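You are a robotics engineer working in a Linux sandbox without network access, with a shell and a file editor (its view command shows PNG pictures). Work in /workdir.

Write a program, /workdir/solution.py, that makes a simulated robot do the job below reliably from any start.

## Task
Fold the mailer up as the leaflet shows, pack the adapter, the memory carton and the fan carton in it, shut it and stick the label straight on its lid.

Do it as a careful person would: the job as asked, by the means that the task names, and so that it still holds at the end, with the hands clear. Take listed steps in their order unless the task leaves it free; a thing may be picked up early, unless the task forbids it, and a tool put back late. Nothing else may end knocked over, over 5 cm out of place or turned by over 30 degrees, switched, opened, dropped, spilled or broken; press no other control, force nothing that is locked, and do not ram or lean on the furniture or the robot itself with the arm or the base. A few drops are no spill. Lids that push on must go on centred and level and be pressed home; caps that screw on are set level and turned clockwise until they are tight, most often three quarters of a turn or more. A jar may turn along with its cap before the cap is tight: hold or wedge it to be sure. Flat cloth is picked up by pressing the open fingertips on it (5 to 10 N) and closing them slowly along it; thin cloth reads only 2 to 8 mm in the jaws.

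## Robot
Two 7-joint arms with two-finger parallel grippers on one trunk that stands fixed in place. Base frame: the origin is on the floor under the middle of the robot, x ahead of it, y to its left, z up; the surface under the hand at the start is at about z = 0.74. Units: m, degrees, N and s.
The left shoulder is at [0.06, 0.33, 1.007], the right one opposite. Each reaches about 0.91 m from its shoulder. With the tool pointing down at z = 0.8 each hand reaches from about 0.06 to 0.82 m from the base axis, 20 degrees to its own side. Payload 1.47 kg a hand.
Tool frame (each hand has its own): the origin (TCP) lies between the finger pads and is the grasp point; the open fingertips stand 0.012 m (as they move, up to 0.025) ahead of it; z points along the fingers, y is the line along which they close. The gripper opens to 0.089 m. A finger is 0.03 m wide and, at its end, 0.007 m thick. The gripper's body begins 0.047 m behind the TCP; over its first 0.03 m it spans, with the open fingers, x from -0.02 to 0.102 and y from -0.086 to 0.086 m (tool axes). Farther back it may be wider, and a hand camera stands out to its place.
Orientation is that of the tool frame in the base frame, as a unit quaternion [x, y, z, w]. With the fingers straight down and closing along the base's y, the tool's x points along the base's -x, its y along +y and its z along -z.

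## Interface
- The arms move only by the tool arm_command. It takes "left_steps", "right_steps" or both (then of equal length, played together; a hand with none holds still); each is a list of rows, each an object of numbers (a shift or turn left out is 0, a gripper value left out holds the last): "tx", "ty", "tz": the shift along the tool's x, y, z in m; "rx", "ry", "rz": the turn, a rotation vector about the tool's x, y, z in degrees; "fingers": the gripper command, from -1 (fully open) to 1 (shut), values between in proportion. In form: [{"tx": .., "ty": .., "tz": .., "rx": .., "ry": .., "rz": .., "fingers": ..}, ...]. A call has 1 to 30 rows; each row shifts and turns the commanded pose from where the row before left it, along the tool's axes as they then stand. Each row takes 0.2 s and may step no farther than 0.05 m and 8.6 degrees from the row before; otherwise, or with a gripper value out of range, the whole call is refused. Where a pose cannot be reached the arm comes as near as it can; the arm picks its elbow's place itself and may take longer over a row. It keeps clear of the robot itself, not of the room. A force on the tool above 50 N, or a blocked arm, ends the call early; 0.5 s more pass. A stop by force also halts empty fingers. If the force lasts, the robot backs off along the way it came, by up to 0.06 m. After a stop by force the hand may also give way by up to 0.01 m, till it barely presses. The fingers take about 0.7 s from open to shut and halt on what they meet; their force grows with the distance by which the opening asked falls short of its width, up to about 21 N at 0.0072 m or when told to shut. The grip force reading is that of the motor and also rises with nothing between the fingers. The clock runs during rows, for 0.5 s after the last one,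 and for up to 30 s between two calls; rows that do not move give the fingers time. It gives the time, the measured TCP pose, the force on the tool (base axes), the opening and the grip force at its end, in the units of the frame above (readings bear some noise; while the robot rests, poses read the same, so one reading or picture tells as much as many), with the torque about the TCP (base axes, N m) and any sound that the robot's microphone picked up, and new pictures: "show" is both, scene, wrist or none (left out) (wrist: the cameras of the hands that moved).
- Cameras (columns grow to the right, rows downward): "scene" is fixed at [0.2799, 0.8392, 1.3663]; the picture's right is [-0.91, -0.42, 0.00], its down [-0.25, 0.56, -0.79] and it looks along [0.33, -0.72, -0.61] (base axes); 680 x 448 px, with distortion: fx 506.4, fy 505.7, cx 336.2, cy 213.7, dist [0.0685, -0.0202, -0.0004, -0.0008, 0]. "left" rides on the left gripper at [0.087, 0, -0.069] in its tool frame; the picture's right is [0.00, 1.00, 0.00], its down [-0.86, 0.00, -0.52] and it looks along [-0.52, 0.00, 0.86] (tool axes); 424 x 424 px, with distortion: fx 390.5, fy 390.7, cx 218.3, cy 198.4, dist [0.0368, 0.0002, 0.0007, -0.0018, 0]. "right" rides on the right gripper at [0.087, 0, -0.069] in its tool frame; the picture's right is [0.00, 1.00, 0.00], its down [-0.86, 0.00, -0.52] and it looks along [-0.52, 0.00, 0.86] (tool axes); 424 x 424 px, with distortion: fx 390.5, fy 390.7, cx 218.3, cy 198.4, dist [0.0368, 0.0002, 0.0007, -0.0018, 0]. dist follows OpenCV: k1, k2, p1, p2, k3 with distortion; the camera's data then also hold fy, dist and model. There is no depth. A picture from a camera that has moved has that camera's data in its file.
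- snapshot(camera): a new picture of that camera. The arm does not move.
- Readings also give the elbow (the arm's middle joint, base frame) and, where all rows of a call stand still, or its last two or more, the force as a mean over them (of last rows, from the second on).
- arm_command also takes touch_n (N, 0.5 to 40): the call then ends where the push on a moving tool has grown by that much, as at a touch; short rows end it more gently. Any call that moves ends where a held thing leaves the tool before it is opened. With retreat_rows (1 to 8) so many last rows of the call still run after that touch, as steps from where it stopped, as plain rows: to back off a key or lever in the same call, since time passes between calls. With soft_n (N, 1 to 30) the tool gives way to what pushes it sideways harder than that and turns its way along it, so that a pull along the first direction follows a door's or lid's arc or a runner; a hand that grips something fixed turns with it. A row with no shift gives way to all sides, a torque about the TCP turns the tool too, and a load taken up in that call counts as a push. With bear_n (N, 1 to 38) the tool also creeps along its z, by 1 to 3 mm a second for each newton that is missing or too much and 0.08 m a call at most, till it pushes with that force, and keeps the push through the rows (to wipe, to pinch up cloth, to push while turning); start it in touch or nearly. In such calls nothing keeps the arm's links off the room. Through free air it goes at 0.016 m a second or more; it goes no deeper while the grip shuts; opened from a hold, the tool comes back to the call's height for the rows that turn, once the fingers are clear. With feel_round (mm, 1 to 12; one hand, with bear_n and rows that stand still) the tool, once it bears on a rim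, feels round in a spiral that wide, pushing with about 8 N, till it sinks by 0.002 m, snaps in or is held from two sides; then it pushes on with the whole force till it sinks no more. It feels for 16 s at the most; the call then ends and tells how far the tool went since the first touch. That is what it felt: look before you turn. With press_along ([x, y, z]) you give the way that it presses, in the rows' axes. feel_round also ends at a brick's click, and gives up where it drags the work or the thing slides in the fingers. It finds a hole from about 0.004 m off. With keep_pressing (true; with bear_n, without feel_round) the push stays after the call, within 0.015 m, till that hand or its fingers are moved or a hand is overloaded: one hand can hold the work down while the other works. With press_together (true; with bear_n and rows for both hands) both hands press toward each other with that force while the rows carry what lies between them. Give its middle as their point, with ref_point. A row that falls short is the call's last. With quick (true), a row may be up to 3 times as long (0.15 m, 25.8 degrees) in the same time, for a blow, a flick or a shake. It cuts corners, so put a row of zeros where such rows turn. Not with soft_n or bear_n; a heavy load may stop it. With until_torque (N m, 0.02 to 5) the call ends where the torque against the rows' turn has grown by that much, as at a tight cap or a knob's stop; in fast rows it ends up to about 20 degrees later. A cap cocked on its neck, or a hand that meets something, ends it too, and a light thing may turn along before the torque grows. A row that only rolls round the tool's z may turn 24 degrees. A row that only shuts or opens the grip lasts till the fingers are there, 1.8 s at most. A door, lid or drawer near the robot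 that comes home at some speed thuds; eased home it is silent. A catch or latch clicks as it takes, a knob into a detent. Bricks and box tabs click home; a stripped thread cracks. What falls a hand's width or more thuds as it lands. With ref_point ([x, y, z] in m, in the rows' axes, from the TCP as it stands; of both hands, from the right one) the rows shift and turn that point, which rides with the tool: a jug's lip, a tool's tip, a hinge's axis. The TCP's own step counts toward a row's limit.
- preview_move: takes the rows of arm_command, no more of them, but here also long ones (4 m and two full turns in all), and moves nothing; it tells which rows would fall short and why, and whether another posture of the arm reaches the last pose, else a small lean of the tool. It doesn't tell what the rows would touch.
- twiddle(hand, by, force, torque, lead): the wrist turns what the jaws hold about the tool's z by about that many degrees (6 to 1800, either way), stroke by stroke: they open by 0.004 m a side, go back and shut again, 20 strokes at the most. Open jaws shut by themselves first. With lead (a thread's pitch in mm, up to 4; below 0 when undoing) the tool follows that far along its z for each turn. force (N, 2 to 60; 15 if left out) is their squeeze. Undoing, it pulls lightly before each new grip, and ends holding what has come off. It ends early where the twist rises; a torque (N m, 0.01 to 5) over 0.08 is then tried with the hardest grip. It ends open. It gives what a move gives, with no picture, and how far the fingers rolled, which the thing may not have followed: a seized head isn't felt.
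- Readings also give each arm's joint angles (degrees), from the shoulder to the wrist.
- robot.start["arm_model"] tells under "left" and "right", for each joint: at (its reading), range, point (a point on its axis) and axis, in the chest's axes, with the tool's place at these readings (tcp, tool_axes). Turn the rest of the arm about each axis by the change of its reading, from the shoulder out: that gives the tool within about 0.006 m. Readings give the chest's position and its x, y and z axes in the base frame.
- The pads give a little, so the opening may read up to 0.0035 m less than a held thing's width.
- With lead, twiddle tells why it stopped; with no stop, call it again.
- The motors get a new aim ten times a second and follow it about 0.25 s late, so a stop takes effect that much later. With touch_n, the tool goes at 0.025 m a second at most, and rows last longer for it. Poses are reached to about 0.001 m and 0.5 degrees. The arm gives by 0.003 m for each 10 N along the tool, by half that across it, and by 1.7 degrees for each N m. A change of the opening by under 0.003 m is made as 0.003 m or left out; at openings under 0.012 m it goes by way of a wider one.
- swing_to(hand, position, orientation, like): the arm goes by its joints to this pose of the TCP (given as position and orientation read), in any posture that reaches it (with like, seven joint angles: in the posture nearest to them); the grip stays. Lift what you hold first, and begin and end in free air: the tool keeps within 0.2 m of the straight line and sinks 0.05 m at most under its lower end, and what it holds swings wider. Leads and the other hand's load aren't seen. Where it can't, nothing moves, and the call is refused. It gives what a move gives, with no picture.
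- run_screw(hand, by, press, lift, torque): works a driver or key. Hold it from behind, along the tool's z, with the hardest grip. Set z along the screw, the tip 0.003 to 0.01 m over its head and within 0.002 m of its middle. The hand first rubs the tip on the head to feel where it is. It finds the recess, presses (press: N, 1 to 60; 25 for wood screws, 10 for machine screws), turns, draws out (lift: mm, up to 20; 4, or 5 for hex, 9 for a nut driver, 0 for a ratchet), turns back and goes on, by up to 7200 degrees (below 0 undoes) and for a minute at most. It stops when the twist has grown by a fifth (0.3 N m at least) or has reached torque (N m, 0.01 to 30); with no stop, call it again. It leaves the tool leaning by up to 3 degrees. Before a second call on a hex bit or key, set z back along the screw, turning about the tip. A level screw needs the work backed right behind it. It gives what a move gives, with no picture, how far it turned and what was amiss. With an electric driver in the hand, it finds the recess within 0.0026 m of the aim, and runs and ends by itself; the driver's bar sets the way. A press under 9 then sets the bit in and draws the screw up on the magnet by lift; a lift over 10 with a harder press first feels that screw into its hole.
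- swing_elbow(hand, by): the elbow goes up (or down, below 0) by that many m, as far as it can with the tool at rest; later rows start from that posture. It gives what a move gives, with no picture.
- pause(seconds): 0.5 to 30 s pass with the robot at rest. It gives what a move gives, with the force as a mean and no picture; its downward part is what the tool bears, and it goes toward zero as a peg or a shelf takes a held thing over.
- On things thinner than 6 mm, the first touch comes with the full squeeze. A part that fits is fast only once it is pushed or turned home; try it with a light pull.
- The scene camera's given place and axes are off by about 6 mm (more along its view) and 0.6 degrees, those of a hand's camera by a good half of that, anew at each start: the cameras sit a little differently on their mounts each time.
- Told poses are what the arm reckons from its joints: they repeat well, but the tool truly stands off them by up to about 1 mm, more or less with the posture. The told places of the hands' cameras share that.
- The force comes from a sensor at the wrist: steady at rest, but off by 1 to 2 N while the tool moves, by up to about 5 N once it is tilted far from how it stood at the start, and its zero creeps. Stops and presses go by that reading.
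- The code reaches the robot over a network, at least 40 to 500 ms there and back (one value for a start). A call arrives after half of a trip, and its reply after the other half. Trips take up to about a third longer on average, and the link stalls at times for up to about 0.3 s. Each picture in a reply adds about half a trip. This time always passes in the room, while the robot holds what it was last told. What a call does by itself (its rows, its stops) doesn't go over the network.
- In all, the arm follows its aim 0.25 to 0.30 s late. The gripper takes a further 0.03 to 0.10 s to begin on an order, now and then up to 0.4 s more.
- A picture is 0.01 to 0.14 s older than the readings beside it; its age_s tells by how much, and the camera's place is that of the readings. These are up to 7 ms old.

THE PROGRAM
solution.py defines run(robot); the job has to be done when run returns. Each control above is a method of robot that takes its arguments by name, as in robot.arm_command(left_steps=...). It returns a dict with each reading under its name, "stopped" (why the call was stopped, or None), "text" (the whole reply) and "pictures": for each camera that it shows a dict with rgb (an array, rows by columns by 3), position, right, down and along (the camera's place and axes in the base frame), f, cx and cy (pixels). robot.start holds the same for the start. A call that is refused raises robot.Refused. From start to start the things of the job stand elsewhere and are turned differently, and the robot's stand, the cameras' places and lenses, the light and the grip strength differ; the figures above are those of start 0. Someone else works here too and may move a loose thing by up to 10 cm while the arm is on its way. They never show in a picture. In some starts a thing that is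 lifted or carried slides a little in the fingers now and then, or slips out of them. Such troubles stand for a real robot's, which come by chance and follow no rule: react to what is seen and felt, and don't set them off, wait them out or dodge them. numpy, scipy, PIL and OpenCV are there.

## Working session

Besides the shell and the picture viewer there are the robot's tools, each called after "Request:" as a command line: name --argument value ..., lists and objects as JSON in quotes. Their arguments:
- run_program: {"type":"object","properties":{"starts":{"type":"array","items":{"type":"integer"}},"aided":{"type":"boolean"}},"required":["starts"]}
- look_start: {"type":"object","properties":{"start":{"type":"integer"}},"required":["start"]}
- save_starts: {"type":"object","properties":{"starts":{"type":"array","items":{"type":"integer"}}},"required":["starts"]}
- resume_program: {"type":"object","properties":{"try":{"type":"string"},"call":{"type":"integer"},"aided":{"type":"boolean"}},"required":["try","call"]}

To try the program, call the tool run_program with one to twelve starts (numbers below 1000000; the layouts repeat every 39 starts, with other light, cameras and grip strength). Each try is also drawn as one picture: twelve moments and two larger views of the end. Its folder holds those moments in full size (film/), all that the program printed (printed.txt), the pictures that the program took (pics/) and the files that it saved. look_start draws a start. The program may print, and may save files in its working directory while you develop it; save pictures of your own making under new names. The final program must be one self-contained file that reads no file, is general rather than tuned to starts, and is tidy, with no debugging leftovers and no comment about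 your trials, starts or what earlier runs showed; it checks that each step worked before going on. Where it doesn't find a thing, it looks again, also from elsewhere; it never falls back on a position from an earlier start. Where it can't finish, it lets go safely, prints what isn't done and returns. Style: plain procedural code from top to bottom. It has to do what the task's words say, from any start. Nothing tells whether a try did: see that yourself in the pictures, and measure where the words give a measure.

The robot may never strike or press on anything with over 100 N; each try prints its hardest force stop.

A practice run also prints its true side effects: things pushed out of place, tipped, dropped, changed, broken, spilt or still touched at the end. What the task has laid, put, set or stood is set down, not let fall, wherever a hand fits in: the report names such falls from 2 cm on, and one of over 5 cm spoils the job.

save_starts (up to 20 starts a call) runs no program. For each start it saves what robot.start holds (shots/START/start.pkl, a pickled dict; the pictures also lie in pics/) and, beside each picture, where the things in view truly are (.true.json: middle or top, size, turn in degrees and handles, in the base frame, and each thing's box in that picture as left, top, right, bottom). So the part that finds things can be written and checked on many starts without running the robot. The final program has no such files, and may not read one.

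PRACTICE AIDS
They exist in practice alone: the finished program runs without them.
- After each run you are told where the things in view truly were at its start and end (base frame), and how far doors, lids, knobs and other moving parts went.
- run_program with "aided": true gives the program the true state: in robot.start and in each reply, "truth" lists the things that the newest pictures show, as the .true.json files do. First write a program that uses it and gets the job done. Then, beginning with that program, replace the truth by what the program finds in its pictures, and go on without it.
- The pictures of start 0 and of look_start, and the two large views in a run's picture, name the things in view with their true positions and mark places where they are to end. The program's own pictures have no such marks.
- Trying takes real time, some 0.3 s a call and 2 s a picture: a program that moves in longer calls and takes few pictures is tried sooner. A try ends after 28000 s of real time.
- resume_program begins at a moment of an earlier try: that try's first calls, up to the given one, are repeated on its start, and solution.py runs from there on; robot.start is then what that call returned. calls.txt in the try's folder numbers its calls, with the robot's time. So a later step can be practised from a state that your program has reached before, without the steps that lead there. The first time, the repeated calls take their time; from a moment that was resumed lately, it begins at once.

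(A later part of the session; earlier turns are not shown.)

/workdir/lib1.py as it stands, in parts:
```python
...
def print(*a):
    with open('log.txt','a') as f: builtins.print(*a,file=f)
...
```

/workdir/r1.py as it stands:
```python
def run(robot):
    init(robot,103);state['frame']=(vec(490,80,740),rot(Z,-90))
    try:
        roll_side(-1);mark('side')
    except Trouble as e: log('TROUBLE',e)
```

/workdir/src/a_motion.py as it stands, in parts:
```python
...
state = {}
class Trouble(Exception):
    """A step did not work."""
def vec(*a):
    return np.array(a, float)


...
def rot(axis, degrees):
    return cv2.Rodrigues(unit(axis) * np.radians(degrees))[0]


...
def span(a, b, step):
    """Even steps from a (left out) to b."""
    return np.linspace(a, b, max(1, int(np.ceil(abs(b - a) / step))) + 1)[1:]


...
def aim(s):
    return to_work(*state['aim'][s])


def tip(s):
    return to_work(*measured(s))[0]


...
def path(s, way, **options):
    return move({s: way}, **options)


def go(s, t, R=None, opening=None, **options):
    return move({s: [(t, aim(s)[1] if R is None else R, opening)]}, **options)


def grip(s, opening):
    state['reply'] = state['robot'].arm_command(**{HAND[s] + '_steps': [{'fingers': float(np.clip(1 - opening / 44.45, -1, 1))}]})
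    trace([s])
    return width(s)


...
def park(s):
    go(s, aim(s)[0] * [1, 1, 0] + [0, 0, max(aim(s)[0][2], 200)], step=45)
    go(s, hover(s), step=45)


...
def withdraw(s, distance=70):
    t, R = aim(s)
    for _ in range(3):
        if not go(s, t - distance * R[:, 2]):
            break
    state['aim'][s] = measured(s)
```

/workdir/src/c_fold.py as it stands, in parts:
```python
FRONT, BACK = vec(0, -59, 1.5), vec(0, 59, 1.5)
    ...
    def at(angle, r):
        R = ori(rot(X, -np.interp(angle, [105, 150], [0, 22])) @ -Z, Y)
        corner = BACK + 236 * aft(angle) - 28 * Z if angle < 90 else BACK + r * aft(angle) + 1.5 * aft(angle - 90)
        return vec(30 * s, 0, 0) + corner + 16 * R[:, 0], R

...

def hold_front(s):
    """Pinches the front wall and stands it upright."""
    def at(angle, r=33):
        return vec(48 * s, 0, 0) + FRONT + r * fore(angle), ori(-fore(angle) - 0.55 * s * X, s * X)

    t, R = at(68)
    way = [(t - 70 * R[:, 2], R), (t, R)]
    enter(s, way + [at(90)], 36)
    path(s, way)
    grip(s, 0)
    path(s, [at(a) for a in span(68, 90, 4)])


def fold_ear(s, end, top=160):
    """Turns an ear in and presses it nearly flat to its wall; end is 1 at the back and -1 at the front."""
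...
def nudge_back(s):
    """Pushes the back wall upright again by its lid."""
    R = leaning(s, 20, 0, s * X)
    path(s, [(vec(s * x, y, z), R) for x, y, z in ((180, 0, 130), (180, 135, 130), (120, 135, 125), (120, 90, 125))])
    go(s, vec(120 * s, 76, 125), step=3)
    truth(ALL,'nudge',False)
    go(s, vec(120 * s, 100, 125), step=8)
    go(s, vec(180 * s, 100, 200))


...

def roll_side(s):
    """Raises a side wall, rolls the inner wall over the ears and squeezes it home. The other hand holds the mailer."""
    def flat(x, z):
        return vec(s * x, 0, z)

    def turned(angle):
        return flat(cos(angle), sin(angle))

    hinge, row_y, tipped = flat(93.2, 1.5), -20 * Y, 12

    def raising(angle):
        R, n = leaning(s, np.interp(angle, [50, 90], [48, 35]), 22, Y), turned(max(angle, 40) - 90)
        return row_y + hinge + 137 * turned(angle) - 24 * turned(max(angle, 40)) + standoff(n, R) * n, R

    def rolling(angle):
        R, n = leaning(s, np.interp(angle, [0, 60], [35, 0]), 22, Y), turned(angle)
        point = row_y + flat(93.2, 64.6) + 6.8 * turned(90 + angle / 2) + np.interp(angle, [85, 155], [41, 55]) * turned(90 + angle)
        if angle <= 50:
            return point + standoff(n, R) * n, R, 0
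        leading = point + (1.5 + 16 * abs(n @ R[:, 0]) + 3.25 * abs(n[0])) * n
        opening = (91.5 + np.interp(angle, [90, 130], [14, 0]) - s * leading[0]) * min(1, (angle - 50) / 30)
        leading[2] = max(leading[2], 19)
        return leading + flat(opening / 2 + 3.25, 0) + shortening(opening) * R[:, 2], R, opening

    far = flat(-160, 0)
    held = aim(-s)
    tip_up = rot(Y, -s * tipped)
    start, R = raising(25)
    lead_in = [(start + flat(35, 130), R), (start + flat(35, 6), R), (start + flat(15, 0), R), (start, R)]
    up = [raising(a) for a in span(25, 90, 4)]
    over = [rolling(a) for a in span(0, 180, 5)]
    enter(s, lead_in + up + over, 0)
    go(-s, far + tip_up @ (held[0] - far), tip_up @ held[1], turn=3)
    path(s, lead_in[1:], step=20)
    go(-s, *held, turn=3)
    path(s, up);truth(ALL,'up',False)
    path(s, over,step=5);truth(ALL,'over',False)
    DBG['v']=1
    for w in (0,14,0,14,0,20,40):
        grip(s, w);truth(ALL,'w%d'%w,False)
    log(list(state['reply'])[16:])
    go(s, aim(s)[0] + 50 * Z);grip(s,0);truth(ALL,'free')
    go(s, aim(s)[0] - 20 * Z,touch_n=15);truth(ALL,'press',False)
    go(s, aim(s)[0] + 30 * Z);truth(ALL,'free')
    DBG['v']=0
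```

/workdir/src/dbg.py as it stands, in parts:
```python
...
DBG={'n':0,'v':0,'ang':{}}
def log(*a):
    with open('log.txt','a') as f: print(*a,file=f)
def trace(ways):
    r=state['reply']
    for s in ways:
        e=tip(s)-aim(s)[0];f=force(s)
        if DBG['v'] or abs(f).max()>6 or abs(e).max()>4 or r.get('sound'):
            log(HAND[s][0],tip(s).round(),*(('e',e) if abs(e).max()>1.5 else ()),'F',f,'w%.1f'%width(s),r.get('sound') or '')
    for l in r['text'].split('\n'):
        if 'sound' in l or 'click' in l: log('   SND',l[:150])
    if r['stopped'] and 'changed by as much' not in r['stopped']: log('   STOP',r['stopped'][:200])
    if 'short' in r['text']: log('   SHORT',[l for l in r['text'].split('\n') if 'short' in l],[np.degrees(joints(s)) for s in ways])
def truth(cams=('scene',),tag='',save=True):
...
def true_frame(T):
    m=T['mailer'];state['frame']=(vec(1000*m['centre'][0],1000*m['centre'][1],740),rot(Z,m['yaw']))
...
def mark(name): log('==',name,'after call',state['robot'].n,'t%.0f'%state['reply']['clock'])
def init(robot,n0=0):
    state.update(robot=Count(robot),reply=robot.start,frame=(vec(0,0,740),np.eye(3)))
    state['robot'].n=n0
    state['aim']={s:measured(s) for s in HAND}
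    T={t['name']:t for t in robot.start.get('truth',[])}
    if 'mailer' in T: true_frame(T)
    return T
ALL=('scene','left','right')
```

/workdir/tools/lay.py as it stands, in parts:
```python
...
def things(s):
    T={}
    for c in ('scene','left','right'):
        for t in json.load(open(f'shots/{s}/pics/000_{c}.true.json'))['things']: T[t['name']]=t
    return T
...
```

Request:
resume_program --try "037_start6" --call 104 --aided true

```text
start 6: the program ran to its end; ended at 217 s after 55 calls; force stops 0; side effects: post box front is still touched; picture: runs/038_start6/film.png
truly, at the start (base frame, m): mailer middle [0.421, 0.153, 0.741], turned -80.0 degrees; adapter middle [0.408, 0.443, 0.758], turned 98.0 degrees; mailer inside top [0.425, 0.154, 0.743], turned -80.0 degrees; memory carton middle [0.483, 0.454, 0.754], turned 98.0 degrees; fan carton middle [0.564, 0.465, 0.755], turned 98.0 degrees; label middle [0.695, -0.173, 0.815], turned -103.0 degrees; mailer right outer wall middle [0.442, 0.03, 0.741], turned to -0.0 degrees (shut 90.0, open 0.0); mailer right wall top middle [0.448, -0.005, 0.741], turned to 0.0 degrees (shut 90.0, open 0.0); mailer right inner wall middle [0.453, -0.038, 0.741], turned to 0.0 degrees (shut 90.0, open 0.0); mailer right back ear middle [0.528, 0.054, 0.741], turned to 0.0 degrees (shut 90.0, open 0.0); mailer right front ear middle [0.352, 0.023, 0.741], turned to -0.0 degrees (shut 90.0, open 0.0); mailer back wall middle [0.51, 0.168, 0.741], turned to -0.0 degrees (shut 90.0, open 0.0); mailer right lid wing middle [0.616, 0.08, 0.741], turned to 0.0 degrees (shut 90.0, open 0.0); mailer front wall middle [0.332, 0.138, 0.741], turned to -0.0 degrees (shut 90.0, open 0.0);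 mailer lid middle [0.597, 0.183, 0.741], turned to -0.0 degrees (shut 90.0, open 0.0); grey work tray middle [0.489, 0.454, 0.744], turned 98.0 degrees
truly, at the end (base frame, m): mailer middle [0.493, 0.079, 0.745], turned -91.0 degrees; mailer inside top [0.497, 0.079, 0.746], turned -91.0 degrees; fan carton middle [0.564, 0.465, 0.755], turned 98.0 degrees; label middle [0.695, -0.173, 0.815], turned -103.0 degrees; mailer left wall top middle [0.494, 0.167, 0.811], turned to 80.5 degrees (shut 90.0, open 0.0); mailer right front ear middle [0.433, -0.037, 0.771], turned to 0.0 degrees (shut 90.0, open 0.0); mailer front wall middle [0.434, 0.079, 0.776], turned to 90.1 degrees (shut 90.0, open 0.0); mailer left inner wall middle [0.494, 0.164, 0.78], turned to 98.7 degrees (shut 90.0, open 0.0); mailer left outer wall middle [0.494, 0.172, 0.779], turned to 89.6 degrees (shut 90.0, open 0.0); mailer left lid wing middle [0.556, 0.18, 0.869], turned to 0.3 degrees (shut 90.0, open 0.0); mailer right outer wall middle [0.492, -0.046, 0.742], turned to 1.8 degrees (shut 90.0, open 0.0); mailer left back ear middle [0.528, 0.168, 0.778], turned to 89.5 degrees (shut 90.0, open 0.0); mailer right wall top middle [0.492, -0.081, 0.742], turned to 1.2 degrees (shut 90.0, open 0.0); mailer lid middle [0.555, 0.075, 0.865], turned to 0.3 degrees (shut 90.0, open 0.0); mailer back wall middle [0.553, 0.078, 0.776], turned to 88.6 degrees (shut 90.0, open 0.0); mailer right lid wing middle [0.553, -0.031, 0.863], turned to 0.7 degrees (shut 90.0, open 0.0)
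truly, parts that move: mailer right outer wall turns from 90 (shut) to 0 (open) degrees: -0 at the start, -0 to 2.4 on the way, 1.8 at the end; mailer right wall top turns from 90 (shut) to 0 (open) degrees: 0 at the start, -0.2 to 5.2 on the way, 1.2 at the end; mailer right inner wall turns from 90 (shut) to 0 (open) degrees: 0 at the start, 0 to 4.1 on the way, 4.1 at the end; mailer right back ear turns from 90 (shut) to 0 (open) degrees: 0 at the start, -34 to 0 on the way, -34 at the end; mailer right front ear turns from 90 (shut) to 0 (open) degrees: -0 at the start, -0 to -0 on the way, 0 at the end; mailer back wall turns from 90 (shut) to 0 (open) degrees: -0 at the start, -0 to 89.1 on the way, 88.6 at the end; mailer right lid wing turns from 90 (shut) to 0 (open) degrees: 0 at the start, 0 to 0.7 on the way, 0.7 at the end; mailer front wall turns from 90 (shut) to 0 (open) degrees: -0 at the start, -0 to 90.1 on the way, 90.1 at the end
```

```bash
cd /workdir; ./lg
```

```text
enter -1 cost 1.9 [-15.7 -19.6 -10.8 133.5 48.6 79.4 -34.3]
 # 0 up BW=89 FW=90 LBE=89 LFE=89 LIW=6 LOW=83 LWT=7 [2 1 2] -90.0 0 t190
l [-88 -20 22] e [2.2 0.6 2 ] F [1.7 -0.9 7.7] w14.4 
 # 0 over BW=89 FW=90 LBE=90 LFE=90 LIW=104 LOW=90 LWT=71 RBE=-34 [0 0 2] -90.0 0 t200
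l [-89 -20 21] e [0.6 0.4 1.8] F [-0.7 -1.1 8 ] w9.1 
 # 0 w0 BW=89 FW=90 LBE=90 LIW=110 LOW=90 LWT=70 RBE=-34 [1 1 2] -90.0 0 t202
l [-89 -20 21] e [0.6 -0.1 1.7] F [0.3 0.1 0.4] w14.4 
 # 0 w14 BW=89 FW=90 LBE=90 LIW=103 LOW=90 LWT=76 RBE=-34 [1 -0 2] -90.0 0 t204
l [-89 -20 21] e [0.6 0 1.8] F [0.1 0.5 0.2] w9.6 
 # 0 w0 BW=89 FW=90 LBE=90 LIW=103 LOW=90 LWT=78 RBE=-34 [1 -0 2] -90.0 0 t205
l [-89 -20 21] e [0.6 0 1.8] F [0.4 0.1 0.2] w14.4 
 # 0 w14 BW=89 FW=90 LBE=90 LIW=101 LOW=90 LWT=78 RBE=-34 [1 -0 2] -90.0 0 t206
l [-89 -20 21] e [0.7 -0.1 1.7] F [0.1 -0.1 0.3] w9.6 
 # 0 w0 BW=89 FW=90 LBE=90 LIW=102 LOW=90 LWT=79 RBE=-34 [1 -0 2] -90.0 0 t208
l [-89 -19 21] e [1.2 0.9 1.7] F [0.3 -0 0.5] w20.4 
 # 0 w20 BW=89 FW=90 LBE=90 LIW=100 LOW=90 LWT=79 RBE=-34 [1 1 2] -90.0 0 t209
l [-89 -19 21] e [1.2 0.8 1.7] F [0 0.1 0.2] w40.3 
 # 0 w40 BW=89 FW=90 LBE=90 LIW=100 LOW=90 LWT=79 RBE=-34 [1 1 2] -90.0 0 t210
['right_torque', 'right_width', 'right_grasp_force', 'right_joint angles', 'right_elbow', "left joints allow a turn about the tool's z of", 'chest position', 'chest axes', 'truth', 'pictures']
l [-89 -20 70] F [-0 -0.3 0.2] w40.3 
l [-89 -20 70] F [0.8 -0.3 0.4] w7.7 
 # 1 free BW=89 FW=90 L=0 LBE=90 LIW=102 LOW=90 LWT=78 [1 1 2] -90.0 0 t213
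l [-88 -19 70] F [-0.1 0.4 0.2] w7.2 
 # 1 press BW=89 FW=90 L=0 LBE=90 LIW=100 LOW=90 LWT=79 [1 2 2] -90.0 0 t214
l [-89 -20 100] F [0.2 0.1 0.3] w0.0 
 SND heard: click, click
 STOP stopped in row 1 (left hand): the held thing left the tool; the commanded pose is now the measured one
 # 2 free BW=89 FW=90 L=0 LBE=90 LIW=99 LOW=90 LWT=80 ROW=2 [1 3 5] -91.0 2 t216
== side after call 158 t216
```

```bash
cd /workdir; python3 - <<'E'
s=open('src/c_fold.py').read()
i=s.index("    path(s, up);truth")
s=s[:i]+'''    path(s, up)
    path(s, over, step=5)
    DBG['v']=1
    for w in (0,14,0,30):
        grip(s, w)
    truth(ALL,'open',False)
    R = aim(s)[1]
    go(s, row_y + flat(88, 88))
    grip(s, 0)
    for f in (5,10,10):
        go(s, aim(s)[0] - 25 * Z,touch_n=f);truth(ALL,'press',False)
    go(s, aim(s)[0] + 30 * Z);truth(ALL,'free')
    DBG['v']=0
'''
open('src/c_fold.py','w').write(s)
s=open('src/dbg.py').read()
s=s.replace("log('   SND',l[:150])","log('   SND',l[:150],r.get('heard'))")
open('src/dbg.py','w').write(s)
E
sed -i 's/init(robot,103)/init(robot,104)/' r1.py; ./mk r1.py
```

```text
(no output)
```

Request:
resume_program --try "037_start6" --call 104 --aided true

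```text
start 6: the program ran to its end; ended at 212 s after 33 calls; force stops 0; side effects: post box front is still touched; picture: runs/039_start6/film.png
truly, at the start (base frame, m): mailer middle [0.421, 0.153, 0.741], turned -80.0 degrees; adapter middle [0.408, 0.443, 0.758], turned 98.0 degrees; mailer inside top [0.425, 0.154, 0.743], turned -80.0 degrees; memory carton middle [0.483, 0.454, 0.754], turned 98.0 degrees; fan carton middle [0.564, 0.465, 0.755], turned 98.0 degrees; label middle [0.695, -0.173, 0.815], turned -103.0 degrees; mailer right outer wall middle [0.442, 0.03, 0.741], turned to -0.0 degrees (shut 90.0, open 0.0); mailer right wall top middle [0.448, -0.005, 0.741], turned to 0.0 degrees (shut 90.0, open 0.0); mailer right inner wall middle [0.453, -0.038, 0.741], turned to 0.0 degrees (shut 90.0, open 0.0); mailer right back ear middle [0.528, 0.054, 0.741], turned to 0.0 degrees (shut 90.0, open 0.0); mailer right front ear middle [0.352, 0.023, 0.741], turned to -0.0 degrees (shut 90.0, open 0.0); mailer back wall middle [0.51, 0.168, 0.741], turned to -0.0 degrees (shut 90.0, open 0.0); mailer right lid wing middle [0.616, 0.08, 0.741], turned to 0.0 degrees (shut 90.0, open 0.0); mailer front wall middle [0.332, 0.138, 0.741], turned to -0.0 degrees (shut 90.0, open 0.0); mailer lid middle [0.597, 0.183, 0.741], turned to -0.0 degrees (shut 90.0, open 0.0); grey work tray middle [0.489, 0.454, 0.744], turned 98.0 degrees
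truly, at the end (base frame, m): mailer middle [0.491, 0.078, 0.742], turned -90.0 degrees; mailer inside top [0.495, 0.078, 0.743], turned -90.0 degrees; fan carton middle [0.564, 0.465, 0.755], turned 98.0 degrees; label middle [0.695, -0.173, 0.815], turned -103.0 degrees; mailer right front ear middle [0.432, -0.038, 0.772], turned to 0.0 degrees (shut 90.0, open 0.0); mailer front wall middle [0.432, 0.079, 0.773], turned to 89.8 degrees (shut 90.0, open 0.0); mailer left wall top middle [0.492, 0.169, 0.805], turned to 91.4 degrees (shut 90.0, open 0.0); mailer left lid wing middle [0.553, 0.183, 0.863], turned to 0.3 degrees (shut 90.0, open 0.0); mailer left inner wall middle [0.492, 0.165, 0.773], turned to 87.9 degrees (shut 90.0, open 0.0); mailer left outer wall middle [0.492, 0.172, 0.773], turned to 89.6 degrees (shut 90.0, open 0.0); mailer right outer wall middle [0.491, -0.047, 0.742], turned to 0.6 degrees (shut 90.0, open 0.0); mailer left back ear middle [0.525, 0.168, 0.772], turned to 89.5 degrees (shut 90.0, open 0.0); mailer lid middle [0.553, 0.078, 0.862], turned to 0.3 degrees (shut 90.0, open 0.0); mailer right wall top middle [0.491, -0.082, 0.742], turned to 1.2 degrees (shut 90.0, open 0.0); mailer back wall middle [0.551, 0.078, 0.773], turned to 88.6 degrees (shut 90.0, open 0.0); mailer right lid wing middle [0.553, -0.027, 0.863], turned to 0.7 degrees (shut 90.0, open 0.0)
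truly, parts that move: mailer right outer wall turns from 90 (shut) to 0 (open) degrees: -0 at the start, -0 to 2.4 on the way, 0.6 at the end; mailer right wall top turns from 90 (shut) to 0 (open) degrees: 0 at the start, -0.2 to 5.1 on the way, 1.2 at the end; mailer right inner wall turns from 90 (shut) to 0 (open) degrees: 0 at the start, 0 to 4.3 on the way, 4.3 at the end; mailer right back ear turns from 90 (shut) to 0 (open) degrees: 0 at the start, -34 to 0 on the way, -34 at the end; mailer right front ear turns from 90 (shut) to 0 (open) degrees: -0 at the start, -0 to -0 on the way, 0 at the end; mailer back wall turns from 90 (shut) to 0 (open) degrees: -0 at the start, -0 to 89 on the way, 88.6 at the end; mailer right lid wing turns from 90 (shut) to 0 (open) degrees: 0 at the start, 0 to 0.7 on the way, 0.7 at the end; mailer front wall turns from 90 (shut) to 0 (open) degrees: -0 at the start, -0 to 89.9 on the way, 89.8 at the end
```

```bash
cd /workdir; ./lg
```

```text
enter -1 cost 1.9 [-15.7 -19.6 -10.8 133.5 48.6 79.4 -34.3]
l [-89 -20 22] e [1 0.6 2 ] F [-1.5 -1.8 9.5] w9.1 
l [-89 -20 21] e [1 0.1 1.9] F [0.1 -0.2 0.4] w14.4 
l [-89 -20 21] e [0.9 0.1 1.9] F [-0.3 -0.1 0.4] w9.6 
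l [-89 -20 21] e [1 0.1 1.9] F [0.4 -0.1 0.2] w30.5 
 # 0 open BW=89 FW=90 LBE=90 LFE=90 LIW=100 LOW=90 LWT=79 RBE=-34 [1 -0 2] -90.0 0 t204
l [-88 -20 88] F [0.4 -0 0.3] w30.5 
l [-88 -19 88] F [0.1 -0.1 0.4] w0.0 
l [-87 -20 72] F [-0 -0.4 0.8] w0.0 
 SND heard: click, click click, click
 # 0 press BW=89 FW=90 L=0 LBE=90 LIW=92 LOW=90 LWT=87 [1 1 2] -90.0 0 t208
l [-86 -19 72] F [0.7 0.1 1.5] w0.0 
 # 0 press BW=89 FW=90 L=0 LBE=90 LIW=88 LOW=90 LWT=91 [2 1 2] -90.0 0 t209
l [-87 -19 72] F [0.4 0.1 2.6] w0.0 
 # 0 press BW=89 FW=90 L=0 LBE=90 LIW=88 LOW=90 LWT=91 [2 1 2] -90.0 0 t211
l [-88 -19 101] F [0.1 0.1 0 ] w0.0 
 # 1 free BW=89 FW=90 L=0 LBE=90 LIW=88 LOW=90 LWT=91 [2 1 2] -90.0 0 t212
== side after call 137 t212
```

```bash
cd /workdir; python3 - <<'E'
s=open('src/c_fold.py').read()
i=s.index("    DBG['v']=1\n    for w in")
s=s[:i]+'''    for _ in range(5):
        if grip(s, 0) < 11:
            break
        grip(s, 22)
    else:
        raise Trouble('the tabs do not go into their slots')
    grip(s, 30)
    go(s, row_y + flat(88, 88))
    grip(s, 0)
    go(s, row_y + flat(88, 62), touch_n=10)
    log(state['reply'].get('heard'), tip(s))
    park(s)
'''
s=s.replace("def roll_side(s):","def roll_side(s, pivot):").replace("far = flat(-160, 0)","far = flat(-pivot, 0)").replace("-20 * Y, 12","-20 * Y, 12.5")
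s=s.replace("def hold_front(s):","def hold_front(s, rest):").replace("vec(48 * s, 0, 0) + FRONT","vec(43 * s, 0, 0) + FRONT").replace("t, R = at(68)","t, R = at(rest)").replace("span(68, 90, 4)])\n","""span(rest, 90, 4)])


def let_go(s):
    grip(s, 30)
    withdraw(s)
    park(s)
""")
s=s.replace("    truth(ALL,'nudge',False)\n","")
open('src/c_fold.py','w').write(s)
s=open('src/dbg.py').read()
s=s.replace("""    for l in r['text'].split('\\n'):
        if 'sound' in l or 'click' in l: log('   SND',l[:150],r.get('heard'))
""","").replace("r.get('sound')","r.get('heard')")
open('src/dbg.py','w').write(s)
E
cat > r1.py <<'E'
def run(robot):
    init(robot,137);state['frame']=(vec(490,80,740),rot(Z,-90))
    try:
        park(-1);let_go(1);T=truth(ALL,'one');true_frame(T)
        hold_front(-1,90);truth(ALL,'held',False)
        fold_ear(1,1);truth(ALL,tag='ear',save=False)
        fold_ear(1,-1);truth(ALL,tag='ear',save=False);park(1);mark('ears')
        roll_side(1,95);mark('side');truth(ALL,'two',False)
        let_go(-1);truth(ALL,'box');mark('box')
    except Trouble as e: log('TROUBLE',e)
E
./mk r1.py
```

```text
(no output)
```

Request:
resume_program --try "039_start6" --call 137 --aided true

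```text
start 6: the program ran to its end; ended at 311 s after 62 calls; force stops 0; side effects: none; picture: runs/040_start6/film.png
truly, at the start (base frame, m): mailer middle [0.421, 0.153, 0.741], turned -80.0 degrees; adapter middle [0.408, 0.443, 0.758], turned 98.0 degrees; mailer inside top [0.425, 0.154, 0.743], turned -80.0 degrees; memory carton middle [0.483, 0.454, 0.754], turned 98.0 degrees; fan carton middle [0.564, 0.465, 0.755], turned 98.0 degrees; label middle [0.695, -0.173, 0.815], turned -103.0 degrees; mailer right outer wall middle [0.442, 0.03, 0.741], turned to -0.0 degrees (shut 90.0, open 0.0); mailer right wall top middle [0.448, -0.005, 0.741], turned to 0.0 degrees (shut 90.0, open 0.0); mailer right inner wall middle [0.453, -0.038, 0.741], turned to 0.0 degrees (shut 90.0, open 0.0); mailer right back ear middle [0.528, 0.054, 0.741], turned to 0.0 degrees (shut 90.0, open 0.0); mailer right front ear middle [0.352, 0.023, 0.741], turned to -0.0 degrees (shut 90.0, open 0.0); mailer back wall middle [0.51, 0.168, 0.741], turned to -0.0 degrees (shut 90.0, open 0.0); mailer right lid wing middle [0.616, 0.08, 0.741], turned to 0.0 degrees (shut 90.0, open 0.0); mailer front wall middle [0.332, 0.138, 0.741], turned to -0.0 degrees (shut 90.0, open 0.0); mailer lid middle [0.597, 0.183, 0.741], turned to -0.0 degrees (shut 90.0, open 0.0); grey work tray middle [0.489, 0.454, 0.744], turned 98.0 degrees
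truly, at the end (base frame, m): mailer middle [0.491, 0.079, 0.741], turned -90.0 degrees; adapter middle [0.408, 0.443, 0.758], turned 98.0 degrees; mailer inside top [0.495, 0.079, 0.743], turned -90.0 degrees; memory carton middle [0.483, 0.454, 0.754], turned 98.0 degrees; fan carton middle [0.564, 0.465, 0.755], turned 98.0 degrees; label middle [0.695, -0.173, 0.815], turned -103.0 degrees; mailer left lid wing middle [0.55, 0.185, 0.863], turned to 0.3 degrees (shut 90.0, open 0.0); mailer right lid wing middle [0.55, -0.026, 0.863], turned to 0.6 degrees (shut 90.0, open 0.0); mailer tuck flap middle [0.55, 0.079, 0.947], turned to 1.0 degrees (shut 90.0, open 0.0); mailer right wall top middle [0.491, -0.011, 0.805], turned to 84.9 degrees (shut 90.0, open 0.0); mailer left wall top middle [0.491, 0.169, 0.804], turned to 91.4 degrees (shut 90.0, open 0.0); mailer right front ear middle [0.458, -0.011, 0.772], turned to 89.5 degrees (shut 90.0, open 0.0); mailer right outer wall middle [0.491, -0.014, 0.773], turned to 89.6 degrees (shut 90.0, open 0.0); mailer lid middle [0.551, 0.079, 0.862], turned to 0.1 degrees (shut 90.0, open 0.0); mailer left outer wall middle [0.491, 0.173, 0.773], turned to 89.6 degrees (shut 90.0, open 0.0); mailer right inner wall middle [0.491, -0.007, 0.774], turned to 94.4 degrees (shut 90.0, open 0.0)
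truly, parts that move: mailer right outer wall turns from 90 (shut) to 0 (open) degrees: -0 at the start, -0 to 90.4 on the way, 89.6 at the end; mailer right wall top turns from 90 (shut) to 0 (open) degrees: 0 at the start, -0.2 to 99.5 on the way, 84.9 at the end; mailer right inner wall turns from 90 (shut) to 0 (open) degrees: 0 at the start, 0 to 110 on the way, 94.4 at the end; mailer right back ear turns from 90 (shut) to 0 (open) degrees: 0 at the start, -34 to 158.9 on the way, 89.5 at the end; mailer right front ear turns from 90 (shut) to 0 (open) degrees: -0 at the start, -1.5 to 155.3 on the way, 89.5 at the end; mailer back wall turns from 90 (shut) to 0 (open) degrees: -0 at the start, -0 to 89.7 on the way, 89.7 at the end; mailer right lid wing turns from 90 (shut) to 0 (open) degrees: 0 at the start, 0 to 0.7 on the way, 0.6 at the end; mailer front wall turns from 90 (shut) to 0 (open) degrees: -0 at the start, -0 to 90 on the way, 89.9 at the end
```

```bash
cd /workdir; ./lg
```

```text
 # 1 one L=0 LBE=90 LFE=90 LIW=88 LOW=90 LWT=91 RBE=-34 [2 1 1] -90.0 0 t221
enter -1 cost 0.2 [-3.2 -14.3 -10.4 119.3 25.7 82.6 71.8]
 # 1 held BW=89 FW=90 L=0 LBE=90 LFE=90 LIW=88 LOW=90 LWT=91 [-1 0 2] -90.0 0 t229
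enter 1 cost 7.3 [-27.5 -18.7 28.1 124 44.9 78 77.2]
r [142 133 29] e [6.2 3.7 8 ] F [9.7 -8.9 16.3] w0.0 
 # 1 ear BW=90 FW=90 L=0 LBE=90 LFE=90 LIW=88 LOW=90 LWT=91 RBE=91 RFE=-2 [-1 -1 2] -90.0 0 t249
 # 1 ear BW=90 FW=90 L=0 LBE=90 LFE=90 LIW=88 LOW=90 LWT=91 RBE=91 RFE=90 [-1 -1 2] -90.0 0 t268
== ears after call 174 t271
enter 1 cost 2.1 [43 -35.1 -33.5 145.1 38.1 43.6 -6.4]
r [87 -20 72] F [0.5 -0.4 1 ] w0.0 click, click
click, click [87.1 -19.9 72.1]
== side after call 189 t304
 # 1 two BW=90 FW=90 L=0 LBE=90 LIW=88 LOW=90 LWT=91 RFE=90 RIW=94 ROW=90 RWT=85 [-1 0 2] -90.0 0 t304
 # 2 box L=0 LIW=88 LOW=90 LWT=91 RFE=90 RIW=94 ROW=90 RWT=85 [-1 0 1] -90.0 0 t310
== box after call 199 t310
```

```bash
cd /workdir; cp -r src src_bak1; cat > /tmp/q.py <<'E'
import sys;sys.path.insert(0,'tools')
from lay import *
for s in range(39):
    T=things(s);o=[]
    for n in ('adapter','memory carton','fan carton'):
        t=T.get(n)
        if not t: o.append('-');continue
        d=np.array(t['centre'][:2])-[.06,.33];b=np.degrees(np.arctan2(d[1],d[0]))
        o.append('%s %.0f/%+.0f'%(n[0],1000*np.hypot(*d),(t['yaw']+90-b+90)%180-90))
    t=T['label'];d=np.array(t['centre'][:2])-[.06,-.33];b=np.degrees(np.arctan2(d[1],d[0]))
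    far=max(float(x.split()[1].split('/')[0]) for x in o if x!='-')
    print(s,*(o if far>670 else ['ok']),'| L %.0f/%+.0f'%(1000*np.hypot(*d),t['yaw']+90-b),end=' ;; ')
E
python3 /tmp/q.py
```

```text
0 a 523/-21 m 595/-18 f 673/-16 | L 621/-24 ;; 1 a 671/-1 m 595/-1 f 514/-1 | L 520/-19 ;; 2 a 675/-79 m 693/-73 f 722/-67 | L 476/-12 ;; 3 a 846/-9 m 771/-10 f 692/-12 | L 610/-9 ;; 4 ok | L 483/-7 ;; 5 ok | L 606/+5 ;; 6 ok | L 654/-27 ;; 7 a 637/+13 m 711/+12 f 790/+11 | L 680/+13 ;; 8 ok | L 715/-15 ;; 9 ok | L 647/-49 ;; 10 ok | L 560/-16 ;; 11 a 682/+73 m 664/+79 f 654/+86 | L 628/-44 ;; 12 ok | L 716/-27 ;; 13 ok | L 593/+24 ;; 14 ok | L 633/-4 ;; 15 ok | L 598/+0 ;; 16 a 806/+6 m 731/+7 f 650/+7 | L 579/+30 ;; 17 ok | L 749/+10 ;; 18 a 731/-2 m 655/-2 f 574/-2 | L 629/-24 ;; 19 ok | L 686/-8 ;; 20 a 537/+10 m 612/+9 f 691/+8 | L 585/+21 ;; 21 ok | L 676/-33 ;; 22 ok | L 568/-14 ;; 23 ok | L 644/+24 ;; 24 ok | L 425/+14 ;; 25 ok | L 680/-11 ;; 26 ok | L 516/+13 ;; 27 a 655/+81 m 671/+74 f 697/+68 | L 665/-18 ;; 28 ok | L 386/-34 ;; 29 a 681/-9 m 606/-10 f 527/-12 | L 607/+3 ;; 30 a 716/-54 m 674/-60 f 636/-66 | L 771/-7 ;; 31 a 551/-12 m 626/-10 f 706/-9 | L 625/+41 ;; 32 ok | L 653/-35 ;; 33 a 569/+32 m 634/+29 f 706/+25 | L 520/+30 ;; 34 ok | L 533/-41 ;; 35 ok | L 573/+24 ;; 36 ok | L 565/+10 ;; 37 ok | L 611/-2 ;; 38 a 711/-6 m 635/-7 f 555/-8 | L 503/+26 ;; 
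```

```bash
cd /workdir; ls; cat mk; cat src/a_motion.py
```

```text
kin.py
lg
lib0.py
lib1.py
mk
pics
r1.py
runs
shots
solution.py
src
src_bak1
start0
tools
v
#!/bin/bash
# usage: ./mk run_file
cd /workdir; cat src/a_motion.py src/dbg.py $(ls src/[b-y]_*.py) $1 > solution.py; python3 -c "import ast;ast.parse(open('solution.py').read())"
import cv2
import numpy as np
from scipy.spatial.transform import Rotation

X, Y, Z = np.eye(3)
HAND = {-1: 'left', 1: 'right'}
TIP = 24.2                                  # shut fingertips ahead of the TCP, mm
LINKS = np.array([[0, 0, 0], [0, 0, 293], [52.5, 0, 0], [-77.5, 0, 342.5], [0, 0, 0], [-76, 0, 97], [0, 0, 149.8 + TIP]])
LOW = np.radians([-175, -116, -175, -3, -175, -95, -175])
HIGH = np.radians([175, 118, 175, 181, 175, 178, 175])

state = {}


class Trouble(Exception):
    """A step did not work."""


def vec(*a):
    return np.array(a, float)


def unit(v):
    return np.asarray(v, float) / np.linalg.norm(v)


def cos(a):
    return np.cos(np.radians(a))


def sin(a):
    return np.sin(np.radians(a))


def rot(axis, degrees):
    return cv2.Rodrigues(unit(axis) * np.radians(degrees))[0]


def rotvec(R):
    return Rotation.from_matrix(R).as_rotvec()


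def ori(z, x):
    """Tool axes with the fingers along z and the camera as near x as can be."""
    z = unit(z)
    x = unit(x - z * np.dot(x, z))
    return np.stack([x, np.cross(z, x), z], 1)


def span(a, b, step):
    """Even steps from a (left out) to b."""
    return np.linspace(a, b, max(1, int(np.ceil(abs(b - a) / step))) + 1)[1:]


def shortening(width):
    """How far the fingertips stand behind their shut place at this opening."""
    return 54.26 - np.sqrt(55 ** 2 - (width / 2 - 9) ** 2)


def to_base(t, R):
    origin, axes = state['frame']
    return origin + axes @ t, axes @ R


def to_work(p, R):
    origin, axes = state['frame']
    return (p - origin) @ axes, axes.T @ R


def measured(s):
    R = Rotation.from_quat(state['reply'][HAND[s] + '_orientation']).as_matrix()
    return 1000 * np.array(state['reply'][HAND[s] + '_position']) + TIP * R[:, 2], R


def aim(s):
    return to_work(*state['aim'][s])


def tip(s):
    return to_work(*measured(s))[0]


def force(s):
    return np.array(state['reply'][HAND[s] + '_contact_force']) @ state['frame'][1]


def width(s):
    return 1000 * state['reply'][HAND[s] + '_width']


def joints(s):
    return np.radians(state['reply'][HAND[s] + '_joint angles'])


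def forward(s, q):
    """Fingertip place, tool axes, Jacobian and joint places of an arm."""
    R, p, places, axes = np.eye(3), vec(60, -330 * s, 1007), [], []
    for j in range(7):
        places.append(p)
        c, n = np.cos(q[j]), np.sin(q[j])
        if j % 2:
            axes.append(R[:, 1])
            R = R @ np.array([[c, 0, n], [0, 1, 0], [-n, 0, c]])
        else:
            axes.append(s * R[:, 2])
            R = R @ np.array([[c, -s * n, 0], [s * n, c, 0], [0, 0, 1]])
        p = p + R @ LINKS[j]
    places, axes = np.array(places), np.array(axes)
    return p, R * [-1, -1, 1], np.vstack([np.cross(axes, p - places).T, 300 * axes.T]), places


def inverse(s, p1, R1, q, tries=40):
    for _ in range(tries):
        p, R, J, _ = forward(s, q)
        e = np.r_[p1 - p, 300 * cv2.Rodrigues(R1 @ R.T)[0].ravel()]
        if e @ e < 1:
            return q
        d = J.T @ np.linalg.solve(J @ J.T + (10 + 0.3 * e @ e) * np.eye(6), e)
        q = np.clip(q + d * min(1, 0.4 / abs(d).max()), LOW + 0.05, HIGH - 0.05)
    return None


def between(a, b, k):
    return a[0] + (b[0] - a[0]) * k, a[1] @ cv2.Rodrigues(rotvec(a[1].T @ b[1]) * k)[0]


def steps_needed(a, b, step, turn):
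    angle = np.degrees(np.linalg.norm(rotvec(a[1].T @ b[1])))
    return max(1, int(np.ceil(max(np.linalg.norm(b[0] - a[0]) / step, angle / turn) - 1e-6)))


def awkwardness(s, q):
    """Grows near joint limits, with a low elbow, a stretched or folded arm and a flipped wrist."""
    places = forward(s, q)[3]
    near = np.maximum(0, 0.6 - np.minimum(q - LOW, HIGH - q)) / 0.3
    return (near @ near + (max(0, 0.95 - q[3]) / 0.2) ** 2 + (1300 - places[3][2]) / 60
            + 2 * (q[5] < 0) + (max(0, 0.45 - abs(q[5])) / 0.2) ** 2 + abs(q[2]) / 3 + max(0, 900 - places[5][2]) / 40)


def posture_for(s, way):
    """The joint angles at the first pose from which the arm follows the whole way best."""
    way = [to_base(*w[:2]) for w in way]
    dense = [between(a, b, k) for a, b in zip(way, way[1:]) for k in span(0, 1, 1 / steps_needed(a, b, 30, 6))]
    bearing = s * np.degrees(np.arctan2(way[0][0][1] + 330 * s, way[0][0][0] - 60))
    best = (np.inf, None)
    for swivel, wrist, pitch in ((0, 0, 70), (-35, 0, 70), (35, 0, 70), (0, 70, 50), (0, -70, 50), (0, 120, -40), (0, -120, -40)):
        for roll in (-90, 90):
            q = first = inverse(s, *way[0], np.radians([bearing - swivel, 15, swivel, 110, wrist, pitch, roll]))
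            worst = np.inf if q is None else awkwardness(s, q)
            for pose in dense:
                if worst >= best[0]:
                    break
                q = inverse(s, *pose, q, 12)
                worst = np.inf if q is None else max(worst, awkwardness(s, q))
            if worst < best[0]:
                best = (worst, first)
    return best


def row(a, b, opening):
    shift = a[1].T @ (b[0] - a[0] - TIP * (b[1][:, 2] - a[1][:, 2])) / 1000
    out = dict(zip(('tx', 'ty', 'tz', 'rx', 'ry', 'rz'), map(float, np.r_[shift, np.degrees(rotvec(a[1].T @ b[1]))])))
    if opening is not None:
        out['fingers'] = float(np.clip(1 - opening / 44.45, -1, 1))
    return out


def move(ways, step=35, turn=7, **options):
    """Takes the hands through their ways, lists of (tip, axes[, opening]) in the work frame. Returns why it stopped."""
    poses = {s: [state['aim'][s]] for s in ways}
    rows = {s: [] for s in ways}
    for i in range(len(next(iter(ways.values())))):
        ends = {s: (poses[s][-1], to_base(*way[i][:2])) for s, way in ways.items()}
        for k in span(0, 1, 1 / max(steps_needed(*e, step, turn) for e in ends.values())):
            for s, way in ways.items():
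                poses[s].append(between(*ends[s], k))
                rows[s].append(row(poses[s][-2], poses[s][-1], way[i][2] if len(way[i]) > 2 else None))
    for i in range(0, len(rows[s]), 30):
        reply = state['reply'] = state['robot'].arm_command(**{HAND[s] + '_steps': rows[s][i:i + 30] for s in ways}, **options)
        short = 'short' in reply['text']
        for s in ways:
            state['aim'][s] = measured(s) if reply['stopped'] or short else poses[s][min(i + 30, len(rows[s]))]
        trace(ways)
        if short:
            raise Trouble('an arm fell short of its aim')
        if reply['stopped']:
            return reply['stopped']
    return None


def path(s, way, **options):
    return move({s: way}, **options)


def go(s, t, R=None, opening=None, **options):
    return move({s: [(t, aim(s)[1] if R is None else R, opening)]}, **options)


def grip(s, opening):
    state['reply'] = state['robot'].arm_command(**{HAND[s] + '_steps': [{'fingers': float(np.clip(1 - opening / 44.45, -1, 1))}]})
    trace([s])
    return width(s)


def pause(seconds):
    state['reply'] = state['robot'].pause(seconds=seconds)


def swing(s, t, R, q):
    p, R = to_base(t, R)
    state['reply'] = state['robot'].swing_to(hand=HAND[s], position=((p - TIP * R[:, 2]) / 1000).tolist(),
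                                             orientation=Rotation.from_matrix(R).as_quat().tolist(), like=np.degrees(q).tolist())
    state['aim'][s] = (p, R)


def hover(s):
    return vec(230 * s, -40, 300)


def park(s):
    go(s, aim(s)[0] * [1, 1, 0] + [0, 0, max(aim(s)[0][2], 200)], step=45)
    go(s, hover(s), step=45)


def enter(s, way, opening):
    """Brings a parked hand to the start of a way, in a posture that suits all of it."""
    cost, q = posture_for(s, [(hover(s), way[0][1])] + way)
    if q is None:
        raise Trouble('out of reach')
    log('enter', s, 'cost %.1f' % cost, np.degrees(q))
    swing(s, hover(s), way[0][1], q)
    go(s, way[0][0], opening=opening, step=45)


def pin(s, t, R, opening, push):
    """Presses the card at t down with the fingertips and keeps pressing."""
    z = R[:, 2]
    t = t + z * shortening(opening)
    enter(s, [(t - 70 * z, R), (t, R)], opening)
    go(s, t + 8 * Z)
    if not go(s, t - 15 * Z, touch_n=4):
        raise Trouble('felt no card under the fingers')
    state['reply'] = state['robot'].arm_command(**{HAND[s] + '_steps': [{}] * 6}, bear_n=push, keep_pressing=True,
                                                press_along=(-Z @ R).tolist())
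    trace([s])
    state['aim'][s] = measured(s)


def withdraw(s, distance=70):
    t, R = aim(s)
    for _ in range(3):
        if not go(s, t - distance * R[:, 2]):
            break
    state['aim'][s] = measured(s)
```

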